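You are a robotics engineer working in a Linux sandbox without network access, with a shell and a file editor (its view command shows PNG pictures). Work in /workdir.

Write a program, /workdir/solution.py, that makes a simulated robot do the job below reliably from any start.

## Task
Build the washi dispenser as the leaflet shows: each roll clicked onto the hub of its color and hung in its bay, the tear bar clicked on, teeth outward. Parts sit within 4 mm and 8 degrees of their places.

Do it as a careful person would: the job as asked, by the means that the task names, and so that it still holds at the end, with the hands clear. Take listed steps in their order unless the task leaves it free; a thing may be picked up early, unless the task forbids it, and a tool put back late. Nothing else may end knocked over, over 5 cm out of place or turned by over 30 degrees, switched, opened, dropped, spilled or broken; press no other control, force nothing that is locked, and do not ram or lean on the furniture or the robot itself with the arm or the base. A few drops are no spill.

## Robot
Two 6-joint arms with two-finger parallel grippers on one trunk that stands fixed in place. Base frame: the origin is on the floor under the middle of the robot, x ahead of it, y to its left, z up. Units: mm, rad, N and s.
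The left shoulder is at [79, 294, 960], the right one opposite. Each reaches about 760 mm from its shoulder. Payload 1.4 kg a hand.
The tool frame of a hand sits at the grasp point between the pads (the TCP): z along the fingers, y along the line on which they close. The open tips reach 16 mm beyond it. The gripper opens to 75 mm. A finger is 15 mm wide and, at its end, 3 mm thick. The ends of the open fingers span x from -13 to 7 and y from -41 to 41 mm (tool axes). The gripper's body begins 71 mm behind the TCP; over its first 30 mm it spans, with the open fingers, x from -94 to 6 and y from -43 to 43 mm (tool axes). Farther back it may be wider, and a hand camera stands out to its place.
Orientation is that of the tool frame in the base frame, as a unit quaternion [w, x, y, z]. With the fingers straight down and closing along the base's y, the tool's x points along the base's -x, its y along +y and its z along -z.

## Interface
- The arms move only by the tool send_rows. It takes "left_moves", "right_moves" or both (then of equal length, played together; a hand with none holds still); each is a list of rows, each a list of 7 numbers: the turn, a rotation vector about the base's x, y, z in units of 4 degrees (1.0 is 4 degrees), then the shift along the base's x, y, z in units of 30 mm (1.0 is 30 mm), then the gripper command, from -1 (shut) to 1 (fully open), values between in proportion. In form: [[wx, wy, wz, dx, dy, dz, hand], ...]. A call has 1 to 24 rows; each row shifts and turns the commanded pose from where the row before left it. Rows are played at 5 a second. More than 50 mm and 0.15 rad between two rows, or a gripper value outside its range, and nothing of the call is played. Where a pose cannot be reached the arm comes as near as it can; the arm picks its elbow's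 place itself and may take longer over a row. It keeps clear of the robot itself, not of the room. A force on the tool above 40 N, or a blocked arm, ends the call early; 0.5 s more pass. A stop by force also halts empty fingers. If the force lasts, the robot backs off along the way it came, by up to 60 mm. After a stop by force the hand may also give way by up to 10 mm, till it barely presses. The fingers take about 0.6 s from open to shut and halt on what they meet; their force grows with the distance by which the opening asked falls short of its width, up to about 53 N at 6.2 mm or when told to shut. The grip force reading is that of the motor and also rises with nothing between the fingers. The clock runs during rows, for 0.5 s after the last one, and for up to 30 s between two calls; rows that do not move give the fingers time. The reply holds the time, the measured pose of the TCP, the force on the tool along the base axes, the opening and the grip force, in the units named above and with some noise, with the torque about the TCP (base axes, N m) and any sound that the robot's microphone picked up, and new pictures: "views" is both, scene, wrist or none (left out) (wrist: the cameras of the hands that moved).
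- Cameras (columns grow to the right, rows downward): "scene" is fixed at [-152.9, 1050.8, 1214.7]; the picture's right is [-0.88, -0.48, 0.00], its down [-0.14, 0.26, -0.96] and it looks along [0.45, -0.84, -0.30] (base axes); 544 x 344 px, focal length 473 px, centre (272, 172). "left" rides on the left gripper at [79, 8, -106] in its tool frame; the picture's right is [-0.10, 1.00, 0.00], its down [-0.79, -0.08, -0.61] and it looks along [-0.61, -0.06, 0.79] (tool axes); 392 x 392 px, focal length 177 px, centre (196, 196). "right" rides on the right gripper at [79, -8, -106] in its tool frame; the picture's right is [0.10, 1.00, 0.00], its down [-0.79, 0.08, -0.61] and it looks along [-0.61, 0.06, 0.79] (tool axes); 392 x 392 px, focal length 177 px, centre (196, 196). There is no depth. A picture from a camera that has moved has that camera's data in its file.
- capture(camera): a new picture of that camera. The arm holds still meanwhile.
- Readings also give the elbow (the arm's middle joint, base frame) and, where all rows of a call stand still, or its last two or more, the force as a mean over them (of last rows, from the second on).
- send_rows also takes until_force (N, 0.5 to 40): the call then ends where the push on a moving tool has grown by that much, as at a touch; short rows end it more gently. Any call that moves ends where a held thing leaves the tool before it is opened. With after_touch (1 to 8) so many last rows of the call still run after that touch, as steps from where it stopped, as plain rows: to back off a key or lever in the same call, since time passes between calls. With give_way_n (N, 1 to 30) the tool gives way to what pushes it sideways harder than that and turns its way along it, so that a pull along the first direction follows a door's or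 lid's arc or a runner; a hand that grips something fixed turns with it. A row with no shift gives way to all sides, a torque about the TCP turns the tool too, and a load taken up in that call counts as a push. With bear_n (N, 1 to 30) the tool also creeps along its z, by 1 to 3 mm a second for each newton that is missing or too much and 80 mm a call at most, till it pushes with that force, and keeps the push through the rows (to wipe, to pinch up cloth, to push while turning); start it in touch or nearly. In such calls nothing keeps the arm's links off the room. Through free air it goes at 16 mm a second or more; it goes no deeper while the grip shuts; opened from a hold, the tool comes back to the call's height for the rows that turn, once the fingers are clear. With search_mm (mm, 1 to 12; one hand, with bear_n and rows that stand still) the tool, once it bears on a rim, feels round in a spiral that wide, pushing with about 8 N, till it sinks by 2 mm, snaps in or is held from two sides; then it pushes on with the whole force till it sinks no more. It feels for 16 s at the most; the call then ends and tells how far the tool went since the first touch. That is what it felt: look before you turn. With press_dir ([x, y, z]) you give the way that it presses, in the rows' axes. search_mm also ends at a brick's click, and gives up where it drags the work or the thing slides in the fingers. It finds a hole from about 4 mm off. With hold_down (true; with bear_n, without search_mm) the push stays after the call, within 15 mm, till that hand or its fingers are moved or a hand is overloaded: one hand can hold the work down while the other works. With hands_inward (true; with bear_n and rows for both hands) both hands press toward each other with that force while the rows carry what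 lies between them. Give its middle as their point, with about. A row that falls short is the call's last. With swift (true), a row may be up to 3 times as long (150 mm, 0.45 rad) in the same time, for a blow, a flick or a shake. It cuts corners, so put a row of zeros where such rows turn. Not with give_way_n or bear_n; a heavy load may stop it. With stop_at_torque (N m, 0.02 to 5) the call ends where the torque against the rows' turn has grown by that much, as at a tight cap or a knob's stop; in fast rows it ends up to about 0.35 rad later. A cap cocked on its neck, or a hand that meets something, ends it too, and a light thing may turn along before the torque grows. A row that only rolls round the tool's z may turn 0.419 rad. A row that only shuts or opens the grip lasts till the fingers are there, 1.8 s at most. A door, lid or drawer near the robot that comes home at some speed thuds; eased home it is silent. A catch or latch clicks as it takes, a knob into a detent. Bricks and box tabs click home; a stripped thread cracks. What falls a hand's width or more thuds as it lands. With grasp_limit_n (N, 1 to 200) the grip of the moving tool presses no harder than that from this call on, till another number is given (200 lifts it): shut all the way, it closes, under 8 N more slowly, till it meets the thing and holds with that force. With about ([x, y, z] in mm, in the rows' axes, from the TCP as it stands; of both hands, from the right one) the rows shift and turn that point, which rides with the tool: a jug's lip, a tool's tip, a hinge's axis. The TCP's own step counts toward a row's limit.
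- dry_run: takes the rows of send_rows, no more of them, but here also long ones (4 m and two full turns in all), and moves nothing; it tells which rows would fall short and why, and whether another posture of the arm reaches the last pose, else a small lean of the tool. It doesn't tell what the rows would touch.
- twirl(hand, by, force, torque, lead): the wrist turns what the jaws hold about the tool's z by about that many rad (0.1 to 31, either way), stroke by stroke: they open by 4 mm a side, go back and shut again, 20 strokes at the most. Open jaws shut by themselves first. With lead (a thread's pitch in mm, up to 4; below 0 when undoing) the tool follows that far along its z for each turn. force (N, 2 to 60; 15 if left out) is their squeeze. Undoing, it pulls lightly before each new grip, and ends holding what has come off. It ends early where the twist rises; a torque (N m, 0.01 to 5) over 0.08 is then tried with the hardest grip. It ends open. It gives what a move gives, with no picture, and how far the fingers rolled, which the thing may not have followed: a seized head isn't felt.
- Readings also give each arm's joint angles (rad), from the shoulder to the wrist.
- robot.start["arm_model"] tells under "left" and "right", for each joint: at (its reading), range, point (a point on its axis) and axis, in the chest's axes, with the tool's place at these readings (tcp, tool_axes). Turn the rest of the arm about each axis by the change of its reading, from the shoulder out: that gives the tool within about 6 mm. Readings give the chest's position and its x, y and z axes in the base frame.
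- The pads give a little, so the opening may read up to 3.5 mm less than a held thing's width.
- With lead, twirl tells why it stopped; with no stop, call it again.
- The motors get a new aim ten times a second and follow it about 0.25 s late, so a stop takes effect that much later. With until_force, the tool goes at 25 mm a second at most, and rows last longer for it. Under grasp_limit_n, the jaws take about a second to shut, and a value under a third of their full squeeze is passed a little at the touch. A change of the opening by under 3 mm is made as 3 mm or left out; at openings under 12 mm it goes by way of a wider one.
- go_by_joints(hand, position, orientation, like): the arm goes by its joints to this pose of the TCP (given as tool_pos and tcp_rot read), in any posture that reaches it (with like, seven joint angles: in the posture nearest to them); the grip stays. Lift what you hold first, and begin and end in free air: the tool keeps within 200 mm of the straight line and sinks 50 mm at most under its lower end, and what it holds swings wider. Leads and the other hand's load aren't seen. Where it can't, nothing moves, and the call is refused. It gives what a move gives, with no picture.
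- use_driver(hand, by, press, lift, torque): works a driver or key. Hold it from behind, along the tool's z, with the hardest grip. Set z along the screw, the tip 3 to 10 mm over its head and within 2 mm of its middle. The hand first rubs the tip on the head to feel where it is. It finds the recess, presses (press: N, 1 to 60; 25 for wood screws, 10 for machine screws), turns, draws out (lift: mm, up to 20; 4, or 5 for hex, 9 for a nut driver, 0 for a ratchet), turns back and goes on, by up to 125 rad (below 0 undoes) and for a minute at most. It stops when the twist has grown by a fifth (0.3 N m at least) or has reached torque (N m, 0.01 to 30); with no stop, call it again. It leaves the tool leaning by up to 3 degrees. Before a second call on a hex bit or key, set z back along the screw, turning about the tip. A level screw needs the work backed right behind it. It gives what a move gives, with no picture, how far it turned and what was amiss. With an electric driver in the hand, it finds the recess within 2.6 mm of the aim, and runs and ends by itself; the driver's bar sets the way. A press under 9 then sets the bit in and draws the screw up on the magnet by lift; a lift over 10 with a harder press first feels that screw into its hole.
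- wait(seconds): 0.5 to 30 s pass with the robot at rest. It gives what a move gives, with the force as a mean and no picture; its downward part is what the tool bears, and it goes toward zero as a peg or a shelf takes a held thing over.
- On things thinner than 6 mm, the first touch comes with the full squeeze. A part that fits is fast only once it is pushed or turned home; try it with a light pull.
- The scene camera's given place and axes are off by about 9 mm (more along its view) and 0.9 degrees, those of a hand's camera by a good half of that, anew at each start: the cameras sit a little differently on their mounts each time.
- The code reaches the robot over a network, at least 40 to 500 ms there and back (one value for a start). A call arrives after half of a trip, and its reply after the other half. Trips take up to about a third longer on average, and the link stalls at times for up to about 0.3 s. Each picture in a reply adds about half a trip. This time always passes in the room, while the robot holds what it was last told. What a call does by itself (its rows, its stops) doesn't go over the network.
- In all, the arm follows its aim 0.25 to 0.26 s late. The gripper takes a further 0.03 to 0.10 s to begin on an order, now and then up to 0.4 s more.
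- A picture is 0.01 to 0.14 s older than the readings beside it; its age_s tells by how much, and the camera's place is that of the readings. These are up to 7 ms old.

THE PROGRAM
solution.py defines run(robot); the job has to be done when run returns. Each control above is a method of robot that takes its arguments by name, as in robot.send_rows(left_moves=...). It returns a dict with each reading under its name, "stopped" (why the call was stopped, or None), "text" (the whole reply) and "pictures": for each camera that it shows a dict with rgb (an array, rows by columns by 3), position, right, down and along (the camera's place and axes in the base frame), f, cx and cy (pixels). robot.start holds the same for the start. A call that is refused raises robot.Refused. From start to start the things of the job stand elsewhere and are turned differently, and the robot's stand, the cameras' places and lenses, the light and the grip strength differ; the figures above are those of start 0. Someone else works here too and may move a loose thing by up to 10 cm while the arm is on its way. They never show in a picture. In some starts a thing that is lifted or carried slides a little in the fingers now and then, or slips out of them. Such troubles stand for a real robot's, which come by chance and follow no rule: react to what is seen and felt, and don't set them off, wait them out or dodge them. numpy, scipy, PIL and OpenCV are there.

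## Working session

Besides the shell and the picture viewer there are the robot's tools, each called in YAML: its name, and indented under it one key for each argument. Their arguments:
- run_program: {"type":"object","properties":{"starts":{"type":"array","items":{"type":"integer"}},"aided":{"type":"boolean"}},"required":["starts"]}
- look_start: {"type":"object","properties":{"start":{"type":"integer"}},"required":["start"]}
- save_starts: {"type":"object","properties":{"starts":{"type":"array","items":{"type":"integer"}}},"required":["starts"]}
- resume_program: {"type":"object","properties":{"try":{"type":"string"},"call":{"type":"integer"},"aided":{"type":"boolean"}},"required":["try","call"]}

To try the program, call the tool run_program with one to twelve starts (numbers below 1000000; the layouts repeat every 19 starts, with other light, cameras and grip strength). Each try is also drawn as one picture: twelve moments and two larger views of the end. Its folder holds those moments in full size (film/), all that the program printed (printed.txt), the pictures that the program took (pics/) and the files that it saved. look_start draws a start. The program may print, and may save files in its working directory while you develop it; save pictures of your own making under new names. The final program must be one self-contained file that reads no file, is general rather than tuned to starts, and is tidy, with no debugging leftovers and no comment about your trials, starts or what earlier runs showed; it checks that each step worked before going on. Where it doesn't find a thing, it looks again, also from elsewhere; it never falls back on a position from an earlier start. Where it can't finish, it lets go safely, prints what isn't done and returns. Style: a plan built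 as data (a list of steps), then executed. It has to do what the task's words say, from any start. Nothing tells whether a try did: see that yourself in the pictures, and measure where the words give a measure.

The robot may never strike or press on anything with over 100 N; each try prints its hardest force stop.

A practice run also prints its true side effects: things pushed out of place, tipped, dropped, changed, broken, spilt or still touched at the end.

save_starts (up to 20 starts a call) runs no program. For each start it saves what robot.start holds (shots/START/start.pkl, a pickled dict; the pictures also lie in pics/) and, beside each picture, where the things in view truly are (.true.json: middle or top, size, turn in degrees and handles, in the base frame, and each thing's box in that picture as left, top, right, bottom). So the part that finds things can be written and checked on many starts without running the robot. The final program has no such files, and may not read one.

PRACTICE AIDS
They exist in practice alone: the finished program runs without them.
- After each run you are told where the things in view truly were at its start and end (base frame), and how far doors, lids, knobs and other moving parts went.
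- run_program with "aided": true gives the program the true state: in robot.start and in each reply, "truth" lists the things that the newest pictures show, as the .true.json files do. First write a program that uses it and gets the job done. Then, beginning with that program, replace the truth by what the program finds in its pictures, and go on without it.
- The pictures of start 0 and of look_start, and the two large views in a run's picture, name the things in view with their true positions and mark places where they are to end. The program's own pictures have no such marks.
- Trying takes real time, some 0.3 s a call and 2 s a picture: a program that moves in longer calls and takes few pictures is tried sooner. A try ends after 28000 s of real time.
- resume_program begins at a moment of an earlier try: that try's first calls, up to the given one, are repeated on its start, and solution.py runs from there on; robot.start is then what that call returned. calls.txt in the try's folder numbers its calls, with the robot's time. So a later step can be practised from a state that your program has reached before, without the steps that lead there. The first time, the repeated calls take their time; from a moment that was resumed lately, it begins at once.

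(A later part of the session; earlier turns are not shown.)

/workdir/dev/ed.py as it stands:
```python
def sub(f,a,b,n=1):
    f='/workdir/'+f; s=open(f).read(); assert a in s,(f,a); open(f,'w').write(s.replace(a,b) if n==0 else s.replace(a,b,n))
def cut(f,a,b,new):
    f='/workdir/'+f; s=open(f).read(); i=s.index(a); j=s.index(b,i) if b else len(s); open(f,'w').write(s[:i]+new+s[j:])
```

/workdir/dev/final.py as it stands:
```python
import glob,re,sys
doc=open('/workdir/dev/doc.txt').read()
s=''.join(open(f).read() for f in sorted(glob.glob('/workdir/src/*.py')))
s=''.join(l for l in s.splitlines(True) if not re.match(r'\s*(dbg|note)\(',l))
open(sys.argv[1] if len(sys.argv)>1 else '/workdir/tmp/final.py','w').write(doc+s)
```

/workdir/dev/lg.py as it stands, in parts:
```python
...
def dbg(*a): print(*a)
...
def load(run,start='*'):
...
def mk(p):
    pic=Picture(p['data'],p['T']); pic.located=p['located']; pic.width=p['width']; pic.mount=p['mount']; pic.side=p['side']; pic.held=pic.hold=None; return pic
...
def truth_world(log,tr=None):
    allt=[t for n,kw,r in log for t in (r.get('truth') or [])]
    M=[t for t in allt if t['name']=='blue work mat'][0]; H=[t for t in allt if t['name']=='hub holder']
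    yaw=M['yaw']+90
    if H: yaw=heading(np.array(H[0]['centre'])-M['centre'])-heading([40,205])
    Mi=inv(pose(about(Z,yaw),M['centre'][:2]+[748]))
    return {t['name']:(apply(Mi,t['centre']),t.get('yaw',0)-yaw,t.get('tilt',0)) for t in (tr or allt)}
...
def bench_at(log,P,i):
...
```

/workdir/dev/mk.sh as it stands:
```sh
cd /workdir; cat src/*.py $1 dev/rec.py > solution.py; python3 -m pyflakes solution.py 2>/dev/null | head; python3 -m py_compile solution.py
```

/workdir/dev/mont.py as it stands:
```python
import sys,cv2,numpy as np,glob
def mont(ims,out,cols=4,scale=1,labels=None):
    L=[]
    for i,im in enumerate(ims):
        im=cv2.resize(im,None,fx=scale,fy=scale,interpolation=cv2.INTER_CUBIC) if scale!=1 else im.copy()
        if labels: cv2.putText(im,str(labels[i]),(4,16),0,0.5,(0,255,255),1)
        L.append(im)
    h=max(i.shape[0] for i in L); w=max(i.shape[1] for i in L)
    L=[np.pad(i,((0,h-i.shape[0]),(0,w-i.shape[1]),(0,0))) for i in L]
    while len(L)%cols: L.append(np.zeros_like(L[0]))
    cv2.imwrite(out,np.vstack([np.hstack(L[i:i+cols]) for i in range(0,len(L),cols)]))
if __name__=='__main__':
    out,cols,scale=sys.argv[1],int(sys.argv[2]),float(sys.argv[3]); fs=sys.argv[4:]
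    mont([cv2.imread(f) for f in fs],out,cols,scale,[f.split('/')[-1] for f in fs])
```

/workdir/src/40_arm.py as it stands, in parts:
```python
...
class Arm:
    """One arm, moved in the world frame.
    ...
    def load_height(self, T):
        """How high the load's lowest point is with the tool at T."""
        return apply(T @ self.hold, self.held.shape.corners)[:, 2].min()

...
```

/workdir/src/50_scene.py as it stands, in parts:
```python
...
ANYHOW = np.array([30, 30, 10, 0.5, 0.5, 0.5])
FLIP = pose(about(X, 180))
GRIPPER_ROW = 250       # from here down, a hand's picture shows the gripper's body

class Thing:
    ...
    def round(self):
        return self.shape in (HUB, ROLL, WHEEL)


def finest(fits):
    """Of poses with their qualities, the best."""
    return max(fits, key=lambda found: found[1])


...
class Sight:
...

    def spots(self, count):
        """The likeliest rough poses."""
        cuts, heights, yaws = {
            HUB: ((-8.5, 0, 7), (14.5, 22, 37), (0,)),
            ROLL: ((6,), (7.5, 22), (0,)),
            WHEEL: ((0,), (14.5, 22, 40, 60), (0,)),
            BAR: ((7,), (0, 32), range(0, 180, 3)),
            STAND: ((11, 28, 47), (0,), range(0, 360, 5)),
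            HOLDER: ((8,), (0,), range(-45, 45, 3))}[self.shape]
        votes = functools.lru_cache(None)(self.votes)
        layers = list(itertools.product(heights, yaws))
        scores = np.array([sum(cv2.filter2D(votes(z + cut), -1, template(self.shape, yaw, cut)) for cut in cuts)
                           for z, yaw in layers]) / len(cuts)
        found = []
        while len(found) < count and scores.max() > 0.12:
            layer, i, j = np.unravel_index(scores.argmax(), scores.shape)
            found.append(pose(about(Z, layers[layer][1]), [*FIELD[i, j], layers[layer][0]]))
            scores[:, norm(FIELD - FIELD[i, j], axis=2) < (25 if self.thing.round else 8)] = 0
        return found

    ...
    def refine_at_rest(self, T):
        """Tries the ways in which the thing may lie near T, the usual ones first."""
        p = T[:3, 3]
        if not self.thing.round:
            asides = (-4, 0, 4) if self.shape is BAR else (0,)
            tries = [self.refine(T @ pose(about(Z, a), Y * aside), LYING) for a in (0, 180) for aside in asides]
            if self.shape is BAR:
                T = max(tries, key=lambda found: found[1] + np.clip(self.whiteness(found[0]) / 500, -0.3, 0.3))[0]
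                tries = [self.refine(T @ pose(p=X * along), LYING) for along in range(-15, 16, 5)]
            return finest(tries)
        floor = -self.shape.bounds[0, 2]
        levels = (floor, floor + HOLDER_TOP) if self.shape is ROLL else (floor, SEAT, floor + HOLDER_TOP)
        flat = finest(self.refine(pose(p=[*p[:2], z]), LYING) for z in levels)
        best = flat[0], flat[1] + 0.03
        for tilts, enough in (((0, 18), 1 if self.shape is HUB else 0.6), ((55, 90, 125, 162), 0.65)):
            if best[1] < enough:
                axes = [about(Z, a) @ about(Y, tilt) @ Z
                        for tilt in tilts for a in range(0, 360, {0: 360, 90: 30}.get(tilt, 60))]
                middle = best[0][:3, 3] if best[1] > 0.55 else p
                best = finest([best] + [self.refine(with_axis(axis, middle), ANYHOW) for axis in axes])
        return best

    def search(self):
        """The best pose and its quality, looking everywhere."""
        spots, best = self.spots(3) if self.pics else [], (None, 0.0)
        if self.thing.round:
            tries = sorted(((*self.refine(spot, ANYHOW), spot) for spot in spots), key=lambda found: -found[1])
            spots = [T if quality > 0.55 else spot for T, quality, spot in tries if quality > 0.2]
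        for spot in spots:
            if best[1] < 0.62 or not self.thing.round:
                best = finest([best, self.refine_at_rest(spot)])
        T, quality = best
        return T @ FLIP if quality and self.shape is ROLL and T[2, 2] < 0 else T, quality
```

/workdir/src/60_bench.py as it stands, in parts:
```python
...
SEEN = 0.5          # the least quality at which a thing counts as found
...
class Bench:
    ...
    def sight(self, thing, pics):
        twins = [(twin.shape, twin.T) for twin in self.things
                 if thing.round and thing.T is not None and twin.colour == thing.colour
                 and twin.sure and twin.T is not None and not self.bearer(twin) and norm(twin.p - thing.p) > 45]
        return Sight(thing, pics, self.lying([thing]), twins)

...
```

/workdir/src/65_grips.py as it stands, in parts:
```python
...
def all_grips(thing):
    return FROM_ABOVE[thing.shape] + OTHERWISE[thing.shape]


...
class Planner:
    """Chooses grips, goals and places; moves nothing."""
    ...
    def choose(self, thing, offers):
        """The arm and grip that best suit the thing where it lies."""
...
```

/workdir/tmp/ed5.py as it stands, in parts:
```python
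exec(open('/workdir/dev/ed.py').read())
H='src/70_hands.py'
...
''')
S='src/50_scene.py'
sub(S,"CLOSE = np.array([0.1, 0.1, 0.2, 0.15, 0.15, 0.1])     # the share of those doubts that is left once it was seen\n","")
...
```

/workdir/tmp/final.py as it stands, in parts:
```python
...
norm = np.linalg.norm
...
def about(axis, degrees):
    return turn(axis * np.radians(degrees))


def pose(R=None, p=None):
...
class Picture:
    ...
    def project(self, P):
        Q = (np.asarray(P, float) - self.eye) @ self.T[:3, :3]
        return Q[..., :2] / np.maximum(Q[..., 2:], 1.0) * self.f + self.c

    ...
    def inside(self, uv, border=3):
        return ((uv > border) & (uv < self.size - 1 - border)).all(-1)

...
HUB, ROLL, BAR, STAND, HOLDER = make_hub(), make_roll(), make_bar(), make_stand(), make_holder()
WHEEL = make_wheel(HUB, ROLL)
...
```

run_program:
  starts: [41,42,45,50,52,54]

```text
start 41: the program ran to its end; ended at 1399 s after 785 calls; force stops 0; side effects: none; picture: runs/021_start41/film.png
truly, at the start (base frame, mm): dispenser stand middle [441.0, -48.0, 774.0], turned -90.0 degrees; pink hub middle [355.0, 159.0, 762.0], turned -83.0 degrees; yellow hub middle [325.0, -80.0, 762.0], turned -123.0 degrees; green hub middle [409.0, 62.0, 762.0], turned 5.0 degrees; purple hub middle [397.0, 237.0, 763.0], turned 31.0 degrees; pink washi roll middle [420.0, -372.0, 755.0], turned 111.0 degrees; yellow washi roll middle [307.0, -201.0, 755.0], turned -47.0 degrees; green washi roll middle [318.0, -268.0, 755.0], turned 0.0 degrees; purple washi roll middle [492.0, -223.0, 755.0], turned -11.0 degrees; tear bar middle [558.0, -58.0, 752.0], turned 84.0 degrees; blue work mat middle [411.0, -48.0, 744.0], turned -90.0 degrees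; hub holder middle [453.0, 157.0, 752.0], turned -90.0 degrees; washi dispenser leaflet middle [712.0, -180.0, 873.0], turned -93.0 degrees
truly, at the end (base frame, mm): dispenser stand middle [414.0, -126.0, 774.0], turned -90.0 degrees; pink hub middle [424.0, -80.0, 788.0], turned -2.0 degrees; yellow hub middle [424.0, -111.0, 788.0], turned -180.0 degrees; green hub middle [423.0, -141.0, 788.0], turned 180.0 degrees; purple hub middle [424.0, -173.0, 788.0], turned 0.0 degrees; pink washi roll middle [424.0, -80.0, 788.0], turned -2.0 degrees; yellow washi roll middle [424.0, -111.0, 788.0], turned 0.0 degrees; green washi roll middle [423.0, -142.0, 788.0], turned 0.0 degrees; purple washi roll middle [424.0, -173.0, 788.0], turned 180.0 degrees; tear bar middle [370.0, -126.0, 785.0], turned -90.0 degrees; hub holder middle [453.0, 157.0, 752.0], turned -90.0 degrees; mounting board middle [400.0, -780.0, 901.0], turned -90.0 degrees; blue work mat middle [411.0, -47.0, 744.0], turned -90.0 degrees
Trouble: the right hand was stopped on its way: injected drop
The dispenser is built.

start 42: the program ran to its end; ended at 1137 s after 682 calls; force stops 0; side effects: none; picture: runs/021_start42/film.png
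truly, at the start (base frame, mm): dispenser stand middle [448.0, -65.0, 774.0], turned 90.0 degrees; pink hub middle [473.0, 267.0, 762.0], turned -158.0 degrees; yellow hub middle [291.0, -84.0, 762.0], turned -94.0 degrees; green hub middle [374.0, 46.0, 762.0], turned 28.0 degrees; purple hub middle [306.0, 109.0, 762.0], turned -117.0 degrees; pink washi roll middle [424.0, -379.0, 755.0], turned -34.0 degrees; yellow washi roll middle [351.0, -128.0, 755.0], turned -171.0 degrees; green washi roll middle [281.0, -374.0, 755.0], turned 168.0 degrees; purple washi roll middle [362.0, -226.0, 755.0], turned 0.0 degrees; tear bar middle [549.0, -174.0, 752.0], turned 96.0 degrees; blue work mat middle [407.0, -54.0, 744.0], turned -89.0 degrees; hub holder middle [444.0, 152.0, 752.0], turned -89.0 degrees
truly, at the end (base frame, mm): dispenser stand middle [448.0, -64.0, 774.0], turned 90.0 degrees; pink hub middle [438.0, -111.0, 788.0], turned -1.0 degrees; purple hub middle [438.0, -19.0, 788.0], turned 0.0 degrees; pink washi roll middle [438.0, -110.0, 788.0], turned 179.0 degrees; yellow washi roll middle [438.0, -79.0, 788.0], turned 180.0 degrees; green washi roll middle [438.0, -49.0, 788.0], turned -180.0 degrees; purple washi roll middle [438.0, -18.0, 788.0], turned 0.0 degrees; tear bar middle [492.0, -64.0, 785.0], turned 90.0 degrees; mounting board middle [400.0, -730.0, 901.0], turned -90.0 degrees; hub holder middle [444.0, 152.0, 752.0], turned -89.0 degrees; blue work mat middle [407.0, -54.0, 744.0], turned -89.0 degrees; glue tin middle [600.0, -730.0, 909.0], turned 180.0 degrees; cats drawer middle [424.0, -813.0, 770.0], slid to 0.0 (shut 0.0, open 302.0)
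truly, parts that move: cats drawer slides from 0 (shut) to 302 (open) mm: 0 at the start, 0 to 0 on the way, 0 at the end
Trouble: no hand can get at the tear bar
Trouble: the right hand was stopped on its way: injected drop
The dispenser is built.

start 45: the program ran to its end; ended at 1288 s after 801 calls; force stops 0; side effects: none; picture: runs/021_start45/film.png
truly, at the start (base frame, mm): dispenser stand middle [450.0, 5.0, 774.0], turned -90.0 degrees; pink hub middle [365.0, -42.0, 762.0], turned -74.0 degrees; yellow hub middle [367.0, 230.0, 762.0], turned -36.0 degrees; green hub middle [506.0, 112.0, 762.0], turned -160.0 degrees; purple hub middle [445.0, 325.0, 762.0], turned -163.0 degrees; pink washi roll middle [389.0, -289.0, 755.0], turned 126.0 degrees; yellow washi roll middle [337.0, -121.0, 755.0], turned 57.0 degrees; green washi roll middle [318.0, -252.0, 755.0], turned -107.0 degrees; purple washi roll middle [321.0, 83.0, 755.0], turned 95.0 degrees; tear bar middle [542.0, -3.0, 752.0], turned 80.0 degrees; hub holder middle [460.0, 210.0, 752.0], turned -90.0 degrees; mounting board middle [400.0, -680.0, 901.0], turned -90.0 degrees; blue work mat middle [420.0, 5.0, 744.0], turned -90.0 degrees; glue tin middle [600.0, -680.0, 909.0], turned 180.0 degrees; cats drawer middle [424.0, -763.0, 770.0], slid to 0.0 (shut 0.0, open 302.0)
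truly, at the end (base frame, mm): dispenser stand middle [450.0, 5.0, 774.0], turned -90.0 degrees; pink hub middle [460.0, 51.0, 788.0], turned 0.0 degrees; yellow hub middle [460.0, 20.0, 788.0], turned 0.0 degrees; green hub middle [461.0, -11.0, 788.0], turned 0.0 degrees; purple hub middle [460.0, -42.0, 788.0], turned -180.0 degrees; pink washi roll middle [460.0, 51.0, 788.0], turned -180.0 degrees; yellow washi roll middle [460.0, 20.0, 788.0], turned 180.0 degrees; green washi roll middle [461.0, -12.0, 788.0], turned 0.0 degrees; purple washi roll middle [460.0, -42.0, 788.0], turned 0.0 degrees; tear bar middle [406.0, 5.0, 785.0], turned -90.0 degrees; mounting board middle [400.0, -680.0, 901.0], turned -90.0 degrees; hub holder middle [461.0, 210.0, 752.0], turned -90.0 degrees; glue tin middle [600.0, -680.0, 909.0], turned 180.0 degrees; cats drawer middle [424.0, -763.0, 770.0], slid to 0.0 (shut 0.0, open 302.0)
truly, parts that move: cats drawer slides from 0 (shut) to 302 (open) mm: 0 at the start, 0 to 0 on the way, 0 at the end
Trouble: the right hand was stopped on its way: injected drop
Trouble: the right hand was stopped on its way: injected drop
The dispenser is built.

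start 50: the program ran to its end; ended at 1500 s after 802 calls; force stops 0; side effects: none; picture: runs/021_start50/film.png
truly, at the start (base frame, mm): dispenser stand middle [429.0, -91.0, 774.0], turned 88.0 degrees; pink hub middle [450.0, 40.0, 762.0], turned 5.0 degrees; yellow hub middle [322.0, 63.0, 762.0], turned 6.0 degrees; green hub middle [353.0, 198.0, 762.0], turned -97.0 degrees; purple hub middle [278.0, -123.0, 762.0], turned 60.0 degrees; pink washi roll middle [318.0, -347.0, 755.0], turned -92.0 degrees; yellow washi roll middle [293.0, -272.0, 755.0], turned 126.0 degrees; green washi roll middle [296.0, -190.0, 755.0], turned -160.0 degrees; purple washi roll middle [386.0, -393.0, 755.0], turned 140.0 degrees; tear bar middle [536.0, -190.0, 752.0], turned -110.0 degrees; blue work mat middle [410.0, -69.0, 744.0], turned -89.0 degrees; hub holder middle [448.0, 136.0, 752.0], turned -89.0 degrees
truly, at the end (base frame, mm): dispenser stand middle [429.0, -90.0, 774.0], turned 88.0 degrees; pink hub middle [417.0, -136.0, 788.0], turned 178.0 degrees; yellow hub middle [419.0, -105.0, 788.0], turned -2.0 degrees; green hub middle [420.0, -73.0, 788.0], turned 178.0 degrees; purple hub middle [421.0, -43.0, 788.0], turned -1.0 degrees; pink washi roll middle [417.0, -136.0, 788.0], turned -2.0 degrees; yellow washi roll middle [419.0, -105.0, 788.0], turned -2.0 degrees; green washi roll middle [420.0, -73.0, 788.0], turned 178.0 degrees; purple washi roll middle [421.0, -43.0, 788.0], turned -1.0 degrees; tear bar middle [473.0, -91.0, 785.0], turned 88.0 degrees; mounting board middle [400.0, -780.0, 901.0], turned -90.0 degrees; hub holder middle [449.0, 137.0, 752.0], turned -90.0 degrees; blue work mat middle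 [410.0, -69.0, 744.0], turned -89.0 degrees
Trouble: the left hand was stopped on its way: injected drop
The dispenser is built.

start 52: the program ran to its end; ended at 1662 s after 680 calls; force stops 0; side effects: none; picture: runs/021_start52/film.png
truly, at the start (base frame, mm): dispenser stand middle [432.0, -151.0, 774.0], turned 173.0 degrees; pink hub middle [342.0, 18.0, 762.0], turned 54.0 degrees; yellow hub middle [475.0, 116.0, 762.0], turned 95.0 degrees; green hub middle [360.0, 101.0, 762.0], turned 20.0 degrees; purple hub middle [303.0, -52.0, 762.0], turned 97.0 degrees; pink washi roll middle [452.0, -433.0, 755.0], turned 143.0 degrees; yellow washi roll middle [300.0, -239.0, 755.0], turned 116.0 degrees; green washi roll middle [356.0, -351.0, 755.0], turned -105.0 degrees; purple washi roll middle [374.0, -468.0, 755.0], turned 133.0 degrees; tear bar middle [554.0, -332.0, 752.0], turned -89.0 degrees; hub holder middle [449.0, 23.0, 752.0], turned -91.0 degrees; blue work mat middle [406.0, -182.0, 744.0], turned -91.0 degrees
truly, at the end (base frame, mm): dispenser stand middle [432.0, -151.0, 774.0], turned 173.0 degrees; pink hub middle [409.0, -17.0, 766.0], turned 54.0 degrees; yellow hub middle [475.0, 117.0, 762.0], turned 95.0 degrees; green hub middle [359.0, 65.0, 762.0], turned 13.0 degrees; purple hub middle [303.0, -52.0, 762.0], turned 97.0 degrees; pink washi roll middle [472.0, -171.0, 807.0], turned -151.0 degrees; yellow washi roll middle [300.0, -239.0, 755.0], turned 116.0 degrees; green washi roll middle [356.0, -351.0, 755.0], turned -105.0 degrees; purple washi roll middle [374.0, -468.0, 755.0], turned 133.0 degrees; tear bar middle [516.0, -332.0, 752.0], turned -85.0 degrees; blue work mat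 middle [406.0, -182.0, 744.0], turned -91.0 degrees; mounting board middle [400.0, -830.0, 901.0], turned -90.0 degrees
Trouble: the right hand was stopped on its way: injected drop
Trouble: cannot find the pink roll
Trouble: cannot find the pink roll
Trouble: cannot find the pink roll
Trouble: cannot find the pink roll
Trouble: cannot find the pink roll
Trouble: cannot find the pink roll
Trouble: cannot find the pink roll
Not done: find the parts; click the pink roll onto its hub; hang the pink roll in its bay; stand the yellow hub in the holder; click the yellow roll onto its hub; hang the yellow roll in its bay; stand the green hub in the holder; click the green roll onto its hub; hang the green roll in its bay; stand the purple hub in the holder; click the purple roll onto its hub; hang the purple roll in its bay; click the tear bar on; check the dispenser

start 54: the program ran to its end; ended at 1293 s after 816 calls; force stops 0; side effects: none; picture: runs/021_start54/film.png
truly, at the start (base frame, mm): dispenser stand middle [461.0, -106.0, 774.0], turned 1.0 degrees; pink hub middle [363.0, 155.0, 762.0], turned 14.0 degrees; yellow hub middle [503.0, 275.0, 762.0], turned -83.0 degrees; green hub middle [434.0, 26.0, 762.0], turned 12.0 degrees; purple hub middle [328.0, -105.0, 762.0], turned -157.0 degrees; pink washi roll middle [321.0, -175.0, 755.0], turned -3.0 degrees; yellow washi roll middle [315.0, -5.0, 755.0], turned -49.0 degrees; green washi roll middle [384.0, -266.0, 755.0], turned 160.0 degrees; purple washi roll middle [325.0, -379.0, 755.0], turned 155.0 degrees; tear bar middle [543.0, -259.0, 752.0], turned -108.0 degrees; blue work mat middle [420.0, -45.0, 744.0], turned -90.0 degrees; hub holder middle [460.0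, 160.0, 752.0], turned -90.0 degrees
truly, at the end (base frame, mm): dispenser stand middle [461.0, -107.0, 774.0], turned 1.0 degrees; purple hub middle [508.0, -96.0, 788.0], turned 91.0 degrees; pink washi roll middle [415.0, -98.0, 788.0], turned 91.0 degrees; yellow washi roll middle [446.0, -97.0, 788.0], turned -88.0 degrees; green washi roll middle [476.0, -97.0, 788.0], turned -89.0 degrees; purple washi roll middle [508.0, -96.0, 788.0], turned 91.0 degrees; tear bar middle [462.0, -150.0, 785.0], turned 1.0 degrees; mounting board middle [400.0, -730.0, 901.0], turned -90.0 degrees; hub holder middle [460.0, 160.0, 752.0], turned -90.0 degrees; cats drawer middle [424.0, -813.0, 770.0], slid to 0.0 (shut 0.0, open 302.0)
truly, parts that move: cats drawer slides from 0 (shut) to 302 (open) mm: 0 at the start, 0 to 0 on the way, 0 at the end
Trouble: the left hand was stopped on its way: injected drop
Trouble: the left hand was stopped on its way: injected drop
The dispenser is built.
```

```bash
cd /workdir && python3 dev/final.py /workdir/solution.py && python3 -m py_compile solution.py && grep -c "INJECT\|dbg" solution.py; for s in 41 42 45 50 52 54; do echo "== $s"; grep "INJECT\| drag \|BUG" runs/021_start$s/dbg.txt | cut -c1-170; done; grep "search pink roll" runs/021_start52/dbg.txt | cut -c1-130 | sed -n 1,14p
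```

```text
0
== 41
c28 drag tear bar 1.38 ('right', array([164.23, -16.75,  17.89]), array([116.46, -12.09,  17.89]), array([ 0.35,  0.49, -0.8 ]))
c44 INJECT dragged tear bar [-36.12   4.16   0.04  -0.     0.    -1.85]
c44 drag green roll 2.77 ('left', array([-125.04, -231.21,   17.89]), array([ -83.47, -207.21,   17.89]), array([ 0.23, -0.56, -0.8 ]))
c64 INJECT dragged green roll [37.78  9.84  0.01  0.   -0.    0.  ]
c475 INJECT drop green roll on its hub [-21.61 164.61  46.56] height 32
== 42
c28 drag tear bar -50 None
c404 INJECT drop green roll on its hub [-25.82  98.22  61.23] height 46
== 45
c27 drag tear bar -4.34 ('right', array([96.34, -8.29, 18.36]), array([143.59, -16.77,  18.36]), array([ 0.33,  0.37, -0.87]))
c41 INJECT dragged tear bar [ 39.63 -14.23   0.02  -0.     0.   -10.93]
c41 drag green hub 3.3 ('left', array([113.67, 106.33,  18.51]), array([ 65.67, 106.33,  18.51]), array([ 0.26,  0.04, -0.97]))
c56 INJECT dragged green hub [-38.7   -2.44   0.     0.     0.    -0.  ]
c180 INJECT drop pink roll on its hub [-15.31  97.55  53.11] height 38
c723 INJECT drop tear bar [  94.63 -129.59   89.25] height 89
== 50
c29 drag tear bar 2.81 ('right', array([ 141.44, -129.52,   18.51]), array([  96.54, -112.54,   18.51]), array([ 0.26, -0.02, -0.97]))
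c45 INJECT dragged tear bar [-38.27  14.22   0.05  -0.     0.    -1.3 ]
c45 drag green roll 3.76 ('right', array([-145.64, -102.13,   17.5 ]), array([-104.07, -126.13,   17.5 ]), array([ 0.,  0., -1.]))
c57 INJECT dragged green roll [ 32.27 -19.58   0.01  -0.     0.     0.  ]
c193 INJECT drop pink roll on its hub [ 32.82 130.28  56.68] height 39
== 52
c27 drag tear bar 3.4 ('right', array([ 165.21, -146.76,   18.36]), array([ 117.25, -148.66,   18.36]), array([ 0.5 , -0.02, -0.87]))
c40 INJECT dragged tear bar [-37.7   -0.66   0.01   0.    -0.     3.04]
c40 drag green hub 3.31 ('left', array([-51.22, 313.71,  17.5 ]), array([-51.22, 265.71,  17.5 ]), array([ 0.,  0., -1.]))
c54 INJECT dragged green hub [  0.09 -36.49  -0.01  -0.    -0.    -0.  ]
c106 INJECT drop pink roll [65.85 12.56 79.33] height 72
== 54
c29 drag tear bar 3.9 ('right', array([ 141.22, -220.43,   18.51]), array([  95.45, -205.96,   18.51]), array([ 0.26,  0.02, -0.97]))
c45 INJECT dragged tear bar [-39.37  10.01   0.02  -0.     0.     2.9 ]
c45 drag green roll 5.38 ('right', array([ -54.5 , -250.55,   17.5 ]), array([ -30.5 , -208.98,   17.5 ]), array([ 0.,  0., -1.]))
c57 INJECT dragged green roll [16.2 32.8  0.   0.  -0.  -0. ]
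c248 INJECT drop yellow hub [ 49.77 282.99  48.92] height 34
c332 INJECT drop yellow roll [ -8.29 218.18  58.42] height 51
c23 search pink roll [  49.01 -250.8     7.5 ] [-0. -0.  1.] 0.83
c92 search pink roll [  49.03 -250.88    7.5 ] [-0. -0.  1.] 0.89
c116 search pink roll [72.49 12.07 40.94] [ 0.16 -0.14  0.98] 0.43
c120 search pink roll [72.76 11.86 41.08] [ 0.13 -0.13  0.98] 0.43
c144 search pink roll False False 0.0
c168 search pink roll False False 0.0
c191 search pink roll False False 0.0
c197 search pink roll [72.55 12.06 40.77] [ 0.15 -0.14  0.98] 0.42
c201 search pink roll [72.78 11.94 40.43] [ 0.14 -0.14  0.98] 0.44
c225 search pink roll False False 0.0
c249 search pink roll False False 0.0
c272 search pink roll False False 0.0
c278 search pink roll [74.17 11.98 39.02] [-0.29  0.1   0.95] 0.38
c282 search pink roll [71.96 11.98 42.79] [ 0.12 -0.12  0.99] 0.46
```

```bash
cd /workdir && cat > dev/v52.py <<'EOF'
exec(open('/workdir/dev/lg.py').read())
log,P=load(21,'52'); c=np.array([65.5,12,59.]); ims=[];L=[]
c0=int([l for l in open('/workdir/runs/021_start52/dbg.txt') if 'INJECT drop' in l][0].split()[0][1:])
for i,p in enumerate(P):
    if p['call']<c0: continue
    pic=mk(p); u=pic.project(c)
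    if pic.inside(u,35) and u[1]<240 and norm(pic.eye-c)<300:
        x,y=u.astype(int); ims.append(cv2.resize(pic.rgb[y-35:y+35,x-35:x+35,::-1],None,fx=3.4,fy=3.4,interpolation=cv2.INTER_CUBIC)); L.append(i)
    if len(ims)==5: break
mont(ims,'/workdir/tmp/a.png',5,1,L); print(L)
EOF
python3 dev/v52.py
```

```text
[32, 33, 34, 35, 40]
```

View /workdir/tmp/a.png

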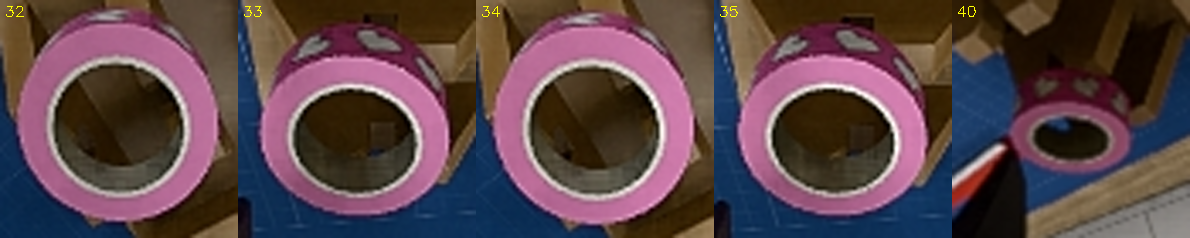

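```bash
cd /workdir && python3 - <<'EOF'
exec(open('/workdir/dev/ed.py').read())
f='src/50_scene.py'
sub(f,'''    def spots(self, count):
        """The likeliest rough poses."""
''','''    def spots(self, count, perched):
        """The likeliest rough poses: at the thing's usual heights, or perched on something."""
''')
sub(f,'layers = list(itertools.product(heights, yaws))','layers = list(itertools.product(PERCHES if perched else heights, yaws))')
sub(f,'''FLIP = pose(about(X, 180))
''','''PERCHES = (33, 46, 59, 72)      # heights at which a small part may have come to rest on the stand
FLIP = pose(about(X, 180))
''')
sub(f,'''    def search(self):
        """The best pose and its quality, looking everywhere."""
        spots, best = self.spots(3) if self.pics else [], (None, 0.0)
        if self.thing.round:
''','''    def search_among(self, spots):
        best = None, 0.0
        if self.thing.round:
''')
sub(f,'''        T, quality = best
        return T @ FLIP''','''        return best

    def search(self):
        """The best pose and its quality, looking everywhere."""
        if not self.pics:
            return None, 0.0
        T, quality = self.search_among(self.spots(3, perched=False))
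        if self.thing.round and quality < 0.62:
            T, quality = finest([(T, quality), self.search_among(self.spots(3, perched=True))])
        return T @ FLIP''')
EOF
cat > dev/t52.py <<'EOF'
exec(open('/workdir/dev/lg.py').read())
import time
log,P=load(21,'52')
for idx in ([32,33],[34,35],list(range(36,46))):
    b=bench_at(log,P,idx[0]); pics=[mk(P[i]) for i in idx if P[i]['located']]; t=time.time()
    b.search(b.rolls['pink'],pics); print(round(time.time()-t,1),'s')
b=bench_at(log,P,32); roll=b.rolls['pink']; b.search(roll,[mk(P[32]),mk(P[33])])
pl=Planner(b); print(pl.choose(roll,{a:all_grips(roll) for a in b.arms})[0].side)
print([t for t in truth_world(log)] if 0 else '')
EOF
python3 dev/t52.py
```

```text
search pink roll [66.03 11.25 59.44] [ 0. -0.  1.] 0.86
2.9 s
search pink roll [ -4.   164.91   9.01] [-0.38  0.59  0.71] 0.63
1.0 s
search pink roll [65.76 11.12 59.73] [-0.  0.  1.] 0.82
2.8 s
search pink roll [66.03 11.25 59.44] [ 0. -0.  1.] 0.86
choose pink roll -0.01 ('right', 0.0, 44, 61.0, array([ 0.17, -0.04, -0.98]), array([-2.8 ,  0.75, 11.5 ]))
right
```

```bash
cd /workdir && python3 - <<'EOF'
exec(open('/workdir/dev/ed.py').read())
sub('src/50_scene.py','if self.thing.round and quality < 0.62:','if self.thing.round and quality < 0.7:')
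EOF
python3 dev/t52.py | head -3; cat > dev/t_perch.py <<'EOF'
import os; os.environ['OMP_NUM_THREADS']='1'; os.environ['OPENBLAS_NUM_THREADS']='1'
exec(open('/workdir/dev/lg.py').read())
cv2.setNumThreads(1)
def dbg(*a): pass
import multiprocessing as mp
def one(a):
    log,P=load(*a); out=[]; n=0
    # every pair of consecutive open-handed pictures: does the extra pass change a result that was right?
    for i in range(10,len(P)-2,9):
        p,q=P[i],P[i+1]
        if p['side']!=q['side'] or min(p['width'],q['width'])<70: continue
        b=bench_at(log,P,i+2); pics=[mk(p),mk(q)]
        names=dict(P[i+2]['things'])
        for t in b.things: t.sure=t.T is not None
        for t in b.things:
            if t.round and t.T is not None and t.T[2,3]<20 and all(pic.inside(pic.project(t.p),15) and pic.project(t.p)[1]<230 for pic in pics):
                s=b.sight(t,pics); T,qa=s.search_among(s.spots(3,False)); n+=1
                if qa<0.7:
                    T2,q2=s.search_among(s.spots(3,True))
                    if q2>qa and q2>SEEN: out.append((a[1],i,t.name,round(qa,2),T is not None and round(norm(T[:3,3]-t.p),1),round(q2,2),round(norm(T2[:3,3]-t.p),1)))
    return n,out
with mp.Pool(2) as pool:
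    R=pool.map(one,[(20,s) for s in '41 42 45 50 51 52 53 54 55 56'.split()]+[(19,s) for s in '20 21 22 24 25 27 28 29 30 38'.split()])
print(sum(r[0] for r in R))
for r in R:
    for o in r[1]: print(*o)
EOF
timeout 560 python3 dev/t_perch.py
```

```text
search pink roll [66.03 11.25 59.44] [ 0. -0.  1.] 0.86
3.0 s
search pink roll [66.08 11.25 59.35] [-0. -0.  1.] 0.86
78
```

```bash
cd /workdir && cat > dev/e9.py <<'EOF'


# ---- test only: lets go of things in mid-carry
_F = {}
_send = Arm.send
def _send2(arm, steps, **options):
    if not _F:
        rng = np.random.default_rng(int(abs(arm.robot.start['pictures']['scene']['position'][0]) * 10) + 1)
        _F.update(rng=rng, due={WHEEL: int(rng.integers(1, 4)), BAR: 1})
    if (arm.held and len(steps) >= 4 and not options and arm.load_height(arm.tool) > 10 and arm.held.shape in _F['due']
            and norm(np.sum(steps, 0)[:2]) > 40 and (arm.held.shape is BAR or abs(arm.hold[1, 2]) > 0.9)):
        _F['due'][arm.held.shape] -= 1
        if _F['due'][arm.held.shape] <= 0:
            del _F['due'][arm.held.shape]
            _send(arm, steps[:max(1, int(len(steps) * _F['rng'].uniform(0.3, 0.85)))])
            dbg('INJECT drop', arm.held.name, (arm.tool @ arm.hold)[:3, 3], 'height', round(arm.load_height(arm.tool)))
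            arm.opening = min(75, arm.width + 14); _send(arm, [np.zeros(6)] * 5)
            arm.opening = 0; _send(arm, [np.zeros(6)] * 5)
            arm.why = 'injected drop'
            return False
    return _send(arm, steps, **options)
Arm.send = _send2
EOF
sh dev/mk.sh dev/e9.py
```

```text
(no output)
```

run_program:
  starts: [42,51,53,55,56]

```text
start 42: the program ran to its end; ended at 1253 s after 723 calls; force stops 0; side effects: none; picture: runs/022_start42/film.png
truly, at the start (base frame, mm): dispenser stand middle [448.0, -65.0, 774.0], turned 90.0 degrees; pink hub middle [473.0, 267.0, 762.0], turned -158.0 degrees; yellow hub middle [291.0, -84.0, 762.0], turned -94.0 degrees; green hub middle [374.0, 46.0, 762.0], turned 28.0 degrees; purple hub middle [306.0, 109.0, 762.0], turned -117.0 degrees; pink washi roll middle [424.0, -379.0, 755.0], turned -34.0 degrees; yellow washi roll middle [351.0, -128.0, 755.0], turned -171.0 degrees; green washi roll middle [281.0, -374.0, 755.0], turned 168.0 degrees; purple washi roll middle [362.0, -226.0, 755.0], turned 0.0 degrees; tear bar middle [549.0, -174.0, 752.0], turned 96.0 degrees; blue work mat middle [407.0, -54.0, 744.0], turned -89.0 degrees; hub holder middle [444.0, 152.0, 752.0], turned -89.0 degrees
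truly, at the end (base frame, mm): dispenser stand middle [448.0, -64.0, 774.0], turned 90.0 degrees; pink hub middle [439.0, -110.0, 788.0], turned 0.0 degrees; yellow hub middle [439.0, -80.0, 788.0], turned 0.0 degrees; green hub middle [438.0, -49.0, 788.0], turned -180.0 degrees; purple hub middle [439.0, -18.0, 788.0], turned 0.0 degrees; pink washi roll middle [439.0, -110.0, 788.0], turned 180.0 degrees; yellow washi roll middle [439.0, -80.0, 788.0], turned 0.0 degrees; green washi roll middle [438.0, -48.0, 788.0], turned 0.0 degrees; purple washi roll middle [439.0, -18.0, 788.0], turned 180.0 degrees; tear bar middle [492.0, -64.0, 785.0], turned 90.0 degrees; mounting board middle [400.0, -730.0, 901.0], turned -90.0 degrees; hub holder middle [444.0, 152.0, 752.0], turned -89.0 degrees; glue tin middle [600.0, -730.0, 909.0], turned 180.0 degrees; blue work mat middle [407.0, -54.0, 744.0], turned -89.0 degrees; cats drawer middle [424.0, -813.0, 770.0], slid to 0.0 (shut 0.0, open 302.0)
truly, parts that move: cats drawer slides from 0 (shut) to 302 (open) mm: 0 at the start, 0 to 0 on the way, 0 at the end
Trouble: the right hand was stopped on its way: injected drop
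Trouble: the right hand was stopped on its way: injected drop
The dispenser is built.

start 51: the program ran to its end; ended at 2684 s after 1410 calls; force stops 0; side effects: none; picture: runs/022_start51/film.png
truly, at the start (base frame, mm): dispenser stand middle [439.0, -82.0, 774.0], turned -90.0 degrees; pink hub middle [280.0, -88.0, 762.0], turned 89.0 degrees; yellow hub middle [313.0, 181.0, 762.0], turned -74.0 degrees; green hub middle [336.0, -20.0, 762.0], turned -14.0 degrees; purple hub middle [482.0, 211.0, 762.0], turned 121.0 degrees; pink washi roll middle [421.0, -341.0, 755.0], turned 40.0 degrees; yellow washi roll middle [484.0, -416.0, 755.0], turned -143.0 degrees; green washi roll middle [337.0, -165.0, 755.0], turned 17.0 degrees; purple washi roll middle [397.0, -265.0, 755.0], turned -31.0 degrees; tear bar middle [533.0, -287.0, 752.0], turned -84.0 degrees; hub holder middle [450.0, 123.0, 752.0], turned -90.0 degrees; blue work mat middle [409.0, -82.0, 744.0], turned -90.0 degrees
truly, at the end (base frame, mm): dispenser stand middle [440.0, -82.0, 774.0], turned -90.0 degrees; pink hub middle [449.0, -35.0, 788.0], turned -1.0 degrees; yellow hub middle [450.0, -67.0, 788.0], turned 0.0 degrees; green hub middle [449.0, -98.0, 788.0], turned 0.0 degrees; purple hub middle [449.0, -129.0, 788.0], turned 180.0 degrees; pink washi roll middle [449.0, -35.0, 788.0], turned -1.0 degrees; yellow washi roll middle [450.0, -67.0, 788.0], turned 0.0 degrees; green washi roll middle [449.0, -98.0, 788.0], turned 0.0 degrees; purple washi roll middle [449.0, -129.0, 788.0], turned 0.0 degrees; tear bar middle [413.0, -113.0, 769.0], turned -90.0 degrees; mounting board middle [400.0, -780.0, 901.0], turned -90.0 degrees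; hub holder middle [451.0, 124.0, 752.0], turned -90.0 degrees; blue work mat middle [410.0, -82.0, 744.0], turned -90.0 degrees
truly, parts that move: cats drawer slides from 0 (shut) to 302 (open) mm: 0 at the start, 0 to 0 on the way, 0 at the end
Trouble: the left hand was stopped on its way: injected drop
Trouble: the right hand was stopped on its way: injected drop
Trouble: cannot find the tear bar
Trouble: cannot find the tear bar
Trouble: cannot find the tear bar
Trouble: cannot find the tear bar
Trouble: cannot find the tear bar
Trouble: cannot find the tear bar
Trouble: cannot find the tear bar
Not done: find the parts; click the tear bar on; check the dispenser

start 53: the program ran to its end; ended at 1514 s after 804 calls; force stops 0; side effects: none; picture: runs/022_start53/film.png
truly, at the start (base frame, mm): dispenser stand middle [503.0, -121.0, 774.0], turned -88.0 degrees; pink hub middle [392.0, 37.0, 762.0], turned -25.0 degrees; yellow hub middle [499.0, 181.0, 763.0], turned -120.0 degrees; green hub middle [378.0, -69.0, 762.0], turned -65.0 degrees; purple hub middle [394.0, 122.0, 762.0], turned -169.0 degrees; pink washi roll middle [337.0, -134.0, 755.0], turned 11.0 degrees; yellow washi roll middle [537.0, -425.0, 755.0], turned -41.0 degrees; green washi roll middle [356.0, -284.0, 755.0], turned -41.0 degrees; purple washi roll middle [510.0, -275.0, 755.0], turned 120.0 degrees; tear bar middle [584.0, -305.0, 752.0], turned -84.0 degrees; blue work mat middle [460.0, -100.0, 744.0], turned -90.0 degrees; hub holder middle [500.0, 105.0, 752.0], turned -90.0 degrees
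truly, at the end (base frame, mm): dispenser stand middle [503.0, -121.0, 774.0], turned -88.0 degrees; pink hub middle [511.0, -74.0, 788.0], turned -178.0 degrees; yellow hub middle [513.0, -104.0, 788.0], turned 2.0 degrees; green hub middle [514.0, -136.0, 788.0], turned 3.0 degrees; purple hub middle [515.0, -167.0, 788.0], turned 0.0 degrees; pink washi roll middle [511.0, -74.0, 788.0], turned 2.0 degrees; yellow washi roll middle [513.0, -104.0, 788.0], turned -178.0 degrees; green washi roll middle [514.0, -136.0, 788.0], turned -177.0 degrees; purple washi roll middle [515.0, -167.0, 788.0], turned 0.0 degrees; tear bar middle [474.0, -133.0, 771.0], turned -88.0 degrees; mounting board middle [450.0, -780.0, 901.0], turned -90.0 degrees; blue work mat middle [460.0, -100.0, 744.0], turned -90.0 degrees; hub holder middle [501.0, 106.0, 752.0], turned -90.0 degrees
truly, parts that move: cats drawer slides from 0 (shut) to 302 (open) mm: 0 at the start, 0 to 0 on the way, 0 at the end
Trouble: the right hand was stopped on its way: injected drop
Trouble: the right hand was stopped on its way: injected drop
Trouble: no hand can get at the tear bar
Trouble: no hand can get at the tear bar
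Trouble: no hand can get at the tear bar
Trouble: no hand can get at the tear bar
Trouble: no hand can get at the tear bar
Trouble: no hand can get at the tear bar
Not done: click the tear bar on; check the dispenser

start 55: the program ran to its end; ended at 885 s after 441 calls; force stops 0; side effects: none; picture: runs/022_start55/film.png
truly, at the start (base frame, mm): dispenser stand middle [347.0, -25.0, 774.0], turned 121.0 degrees; pink hub middle [511.0, -35.0, 762.0], turned 120.0 degrees; yellow hub middle [380.0, 263.0, 763.0], turned -130.0 degrees; green hub middle [460.0, 330.0, 762.0], turned 178.0 degrees; purple hub middle [318.0, 132.0, 762.0], turned -33.0 degrees; pink washi roll middle [382.0, -256.0, 755.0], turned -172.0 degrees; yellow washi roll middle [489.0, 73.0, 755.0], turned 41.0 degrees; green washi roll middle [292.0, -275.0, 755.0], turned 55.0 degrees; purple washi roll middle [461.0, -185.0, 755.0], turned -103.0 degrees; tear bar middle [543.0, -200.0, 752.0], turned -84.0 degrees; hub holder middle [460.0, 210.0, 752.0], turned -90.0 degrees; mounting board middle [400.0, -680.0, 901.0], turned -90.0 degrees; blue work mat middle [420.0, 5.0, 744.0], turned -90.0 degrees; cats drawer middle [424.0, -763.0, 770.0], slid to 0.0 (shut 0.0, open 302.0); washi dispenser leaflet middle [699.0, -33.0, 873.0], turned -91.0 degrees
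truly, at the end (base frame, mm): dispenser stand middle [347.0, -25.0, 774.0], turned 121.0 degrees; pink hub middle [349.0, 163.0, 762.0], turned 113.0 degrees; yellow hub middle [396.0, 294.0, 763.0], turned -76.0 degrees; green hub middle [460.0, 330.0, 762.0], turned 178.0 degrees; purple hub middle [318.0, 129.0, 762.0], turned -27.0 degrees; pink washi roll middle [419.0, 85.0, 755.0], turned 114.0 degrees; yellow washi roll middle [489.0, 73.0, 755.0], turned 41.0 degrees; green washi roll middle [292.0, -275.0, 755.0], turned 55.0 degrees; purple washi roll middle [461.0, -185.0, 755.0], turned -103.0 degrees; tear bar middle [543.0, -200.0, 752.0], turned -84.0 degrees; mounting board middle [400.0, -680.0, 901.0], turned -90.0 degrees; hub holder middle [460.0, 210.0, 752.0], turned -90.0 degrees; glue tin middle [600.0, -680.0, 909.0], turned 180.0 degrees; cats drawer middle [424.0, -763.0, 770.0], slid to 0.0 (shut 0.0, open 302.0)
truly, parts that move: cats drawer slides from 0 (shut) to 302 (open) mm: 0 at the start, 0 to 0 on the way, 0 at the end
Trouble: the left hand was stopped on its way: injected drop
Trouble: the fingers did not close on the pink roll on its hub
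Trouble: the fingers did not close on the pink roll on its hub
Trouble: the fingers did not close on the pink roll on its hub
Trouble: the fingers did not close on the pink roll on its hub
Trouble: the fingers did not close on the pink roll on its hub
Trouble: the fingers did not close on the pink roll on its hub
Not done: hang the pink roll in its bay; stand the yellow hub in the holder; click the yellow roll onto its hub; hang the yellow roll in its bay; stand the green hub in the holder; click the green roll onto its hub; hang the green roll in its bay; stand the purple hub in the holder; click the purple roll onto its hub; hang the purple roll in its bay; click the tear bar on; check the dispenser

start 56: the program ran to its end; ended at 1196 s after 680 calls; force stops 0; side effects: none; picture: runs/022_start56/film.png
truly, at the start (base frame, mm): dispenser stand middle [461.0, 59.0, 774.0], turned 12.0 degrees; pink hub middle [490.0, 172.0, 766.0], turned -91.0 degrees; yellow hub middle [341.0, 194.0, 762.0], turned 29.0 degrees; green hub middle [505.0, 318.0, 762.0], turned -124.0 degrees; purple hub middle [412.0, 290.0, 763.0], turned -77.0 degrees; pink washi roll middle [463.0, -184.0, 755.0], turned 16.0 degrees; yellow washi roll middle [278.0, 64.0, 755.0], turned 174.0 degrees; green washi roll middle [402.0, -322.0, 755.0], turned -175.0 degrees; purple washi roll middle [419.0, -65.0, 755.0], turned -147.0 degrees; tear bar middle [556.0, -162.0, 752.0], turned 84.0 degrees; hub holder middle [451.0, 213.0, 752.0], turned -91.0 degrees; mounting board middle [400.0, -680.0, 901.0], turned -90.0 degrees; blue work mat middle [408.0, 8.0, 744.0], turned -91.0 degrees; glue tin middle [600.0, -680.0, 909.0], turned 180.0 degrees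; cats drawer middle [424.0, -763.0, 770.0], slid to 0.0 (shut 0.0, open 302.0)
truly, at the end (base frame, mm): dispenser stand middle [430.0, 43.0, 774.0], turned -19.0 degrees; pink hub middle [390.0, 67.0, 788.0], turned -109.0 degrees; yellow hub middle [419.0, 57.0, 788.0], turned 71.0 degrees; purple hub middle [478.0, 37.0, 788.0], turned -109.0 degrees; pink washi roll middle [390.0, 67.0, 788.0], turned -109.0 degrees; yellow washi roll middle [419.0, 57.0, 788.0], turned -109.0 degrees; green washi roll middle [448.0, 47.0, 788.0], turned -109.0 degrees; purple washi roll middle [478.0, 37.0, 788.0], turned -109.0 degrees; tear bar middle [416.0, 2.0, 785.0], turned -19.0 degrees; mounting board middle [400.0, -680.0, 901.0], turned -90.0 degrees; hub holder middle [451.0, 213.0, 752.0], turned -91.0 degrees; glue tin middle [600.0, -680.0, 909.0], turned 180.0 degrees; cats drawer middle [424.0, -763.0, 770.0], slid to 0.0 (shut 0.0, open 302.0)
truly, parts that move: cats drawer slides from 0 (shut) to 302 (open) mm: 0 at the start, 0 to 0 on the way, 0 at the end
Trouble: the left hand was stopped on its way: injected drop
Trouble: the right hand was stopped on its way: injected drop
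The dispenser is built.
```

```bash
cd /workdir && python3 dev/final.py /workdir/solution.py && for s in 42 51 53 55 56; do echo "== $s"; grep -A12 "INJECT" runs/022_start$s/dbg.txt | grep "INJECT\|search\|BUG" | cut -c1-150; done
```

```text
== 42
c295 INJECT drop yellow roll on its hub [53.12 18.46 86.55] height 64
c304 search yellow roll on its hub [194.04  52.27  13.6 ] [0.09 1.   0.  ] 0.78
c308 search yellow roll on its hub [194.23  52.53  13.09] [0.08 1.   0.  ] 0.75
c642 INJECT drop tear bar [124.34 -89.56  40.88] height 40
c652 search tear bar [124.16 -87.65   0.02] [-0.06  1.    0.  ] 0.89
c656 search tear bar [124.1  -87.5    0.02] [-0.06  1.    0.  ] 0.9
== 51
c156 INJECT drop pink roll on its hub [49.99 12.34 86.54] height 63
c168 search pink roll on its hub [107.29 -41.1   19.72] [-0.34  0.94 -0.  ] 0.65
c172 search pink roll on its hub [106.6  -40.73  20.94] [-0.3   0.95 -0.  ] 0.81
c766 INJECT drop tear bar [ 24.49 -30.51  67.79] height 67
c776 search tear bar [  5.14 -34.08  -0.  ] [-0. -1. -0.] 0.48
c780 search tear bar [  1.55 -37.53  -0.  ] [-0.01 -1.   -0.  ] 0.35
== 53
c487 INJECT drop green roll on its hub [ 55.82 -22.19 112.82] height 91
c496 search green roll on its hub [ 23.97 -38.71  47.08] [ 0.86  0.   -0.51] 0.59
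c500 search green roll on its hub [ 23.32 -39.11  48.35] [ 0.9  -0.03 -0.43] 0.66
c750 INJECT drop tear bar [ 15.81 -35.44  90.54] height 90
c760 search tear bar [ 11.22 -33.3   20.11] [ 0.03 -1.   -0.01] 0.68
c764 search tear bar [ 10.18 -33.33  22.09] [ 0.03 -1.   -0.01] 0.69
== 55
c155 INJECT drop pink roll on its hub [ 3.28 20.41 76.63] height 54
c165 search pink roll on its hub [22.52 -9.51  7.32] [-0. -0.  1.] 0.66
c169 search pink roll on its hub [22.54 -9.38  7.32] [-0. -0.  1.] 0.63
== 56
c383 INJECT drop green roll on its hub [ 34.49 -55.75  77.82] height 55
c396 search green roll on its hub [ 46.31 -47.69  21.12] [-0.7   0.72  0.01] 0.73
c626 INJECT drop tear bar [ 64.57 -82.04  45.11] height 39
c636 search tear bar [ 64.39 -80.53   0.05] [ 0.88  0.48 -0.  ] 0.84
c640 search tear bar [ 64.3  -80.48   0.05] [ 0.88  0.48 -0.  ] 0.86
```

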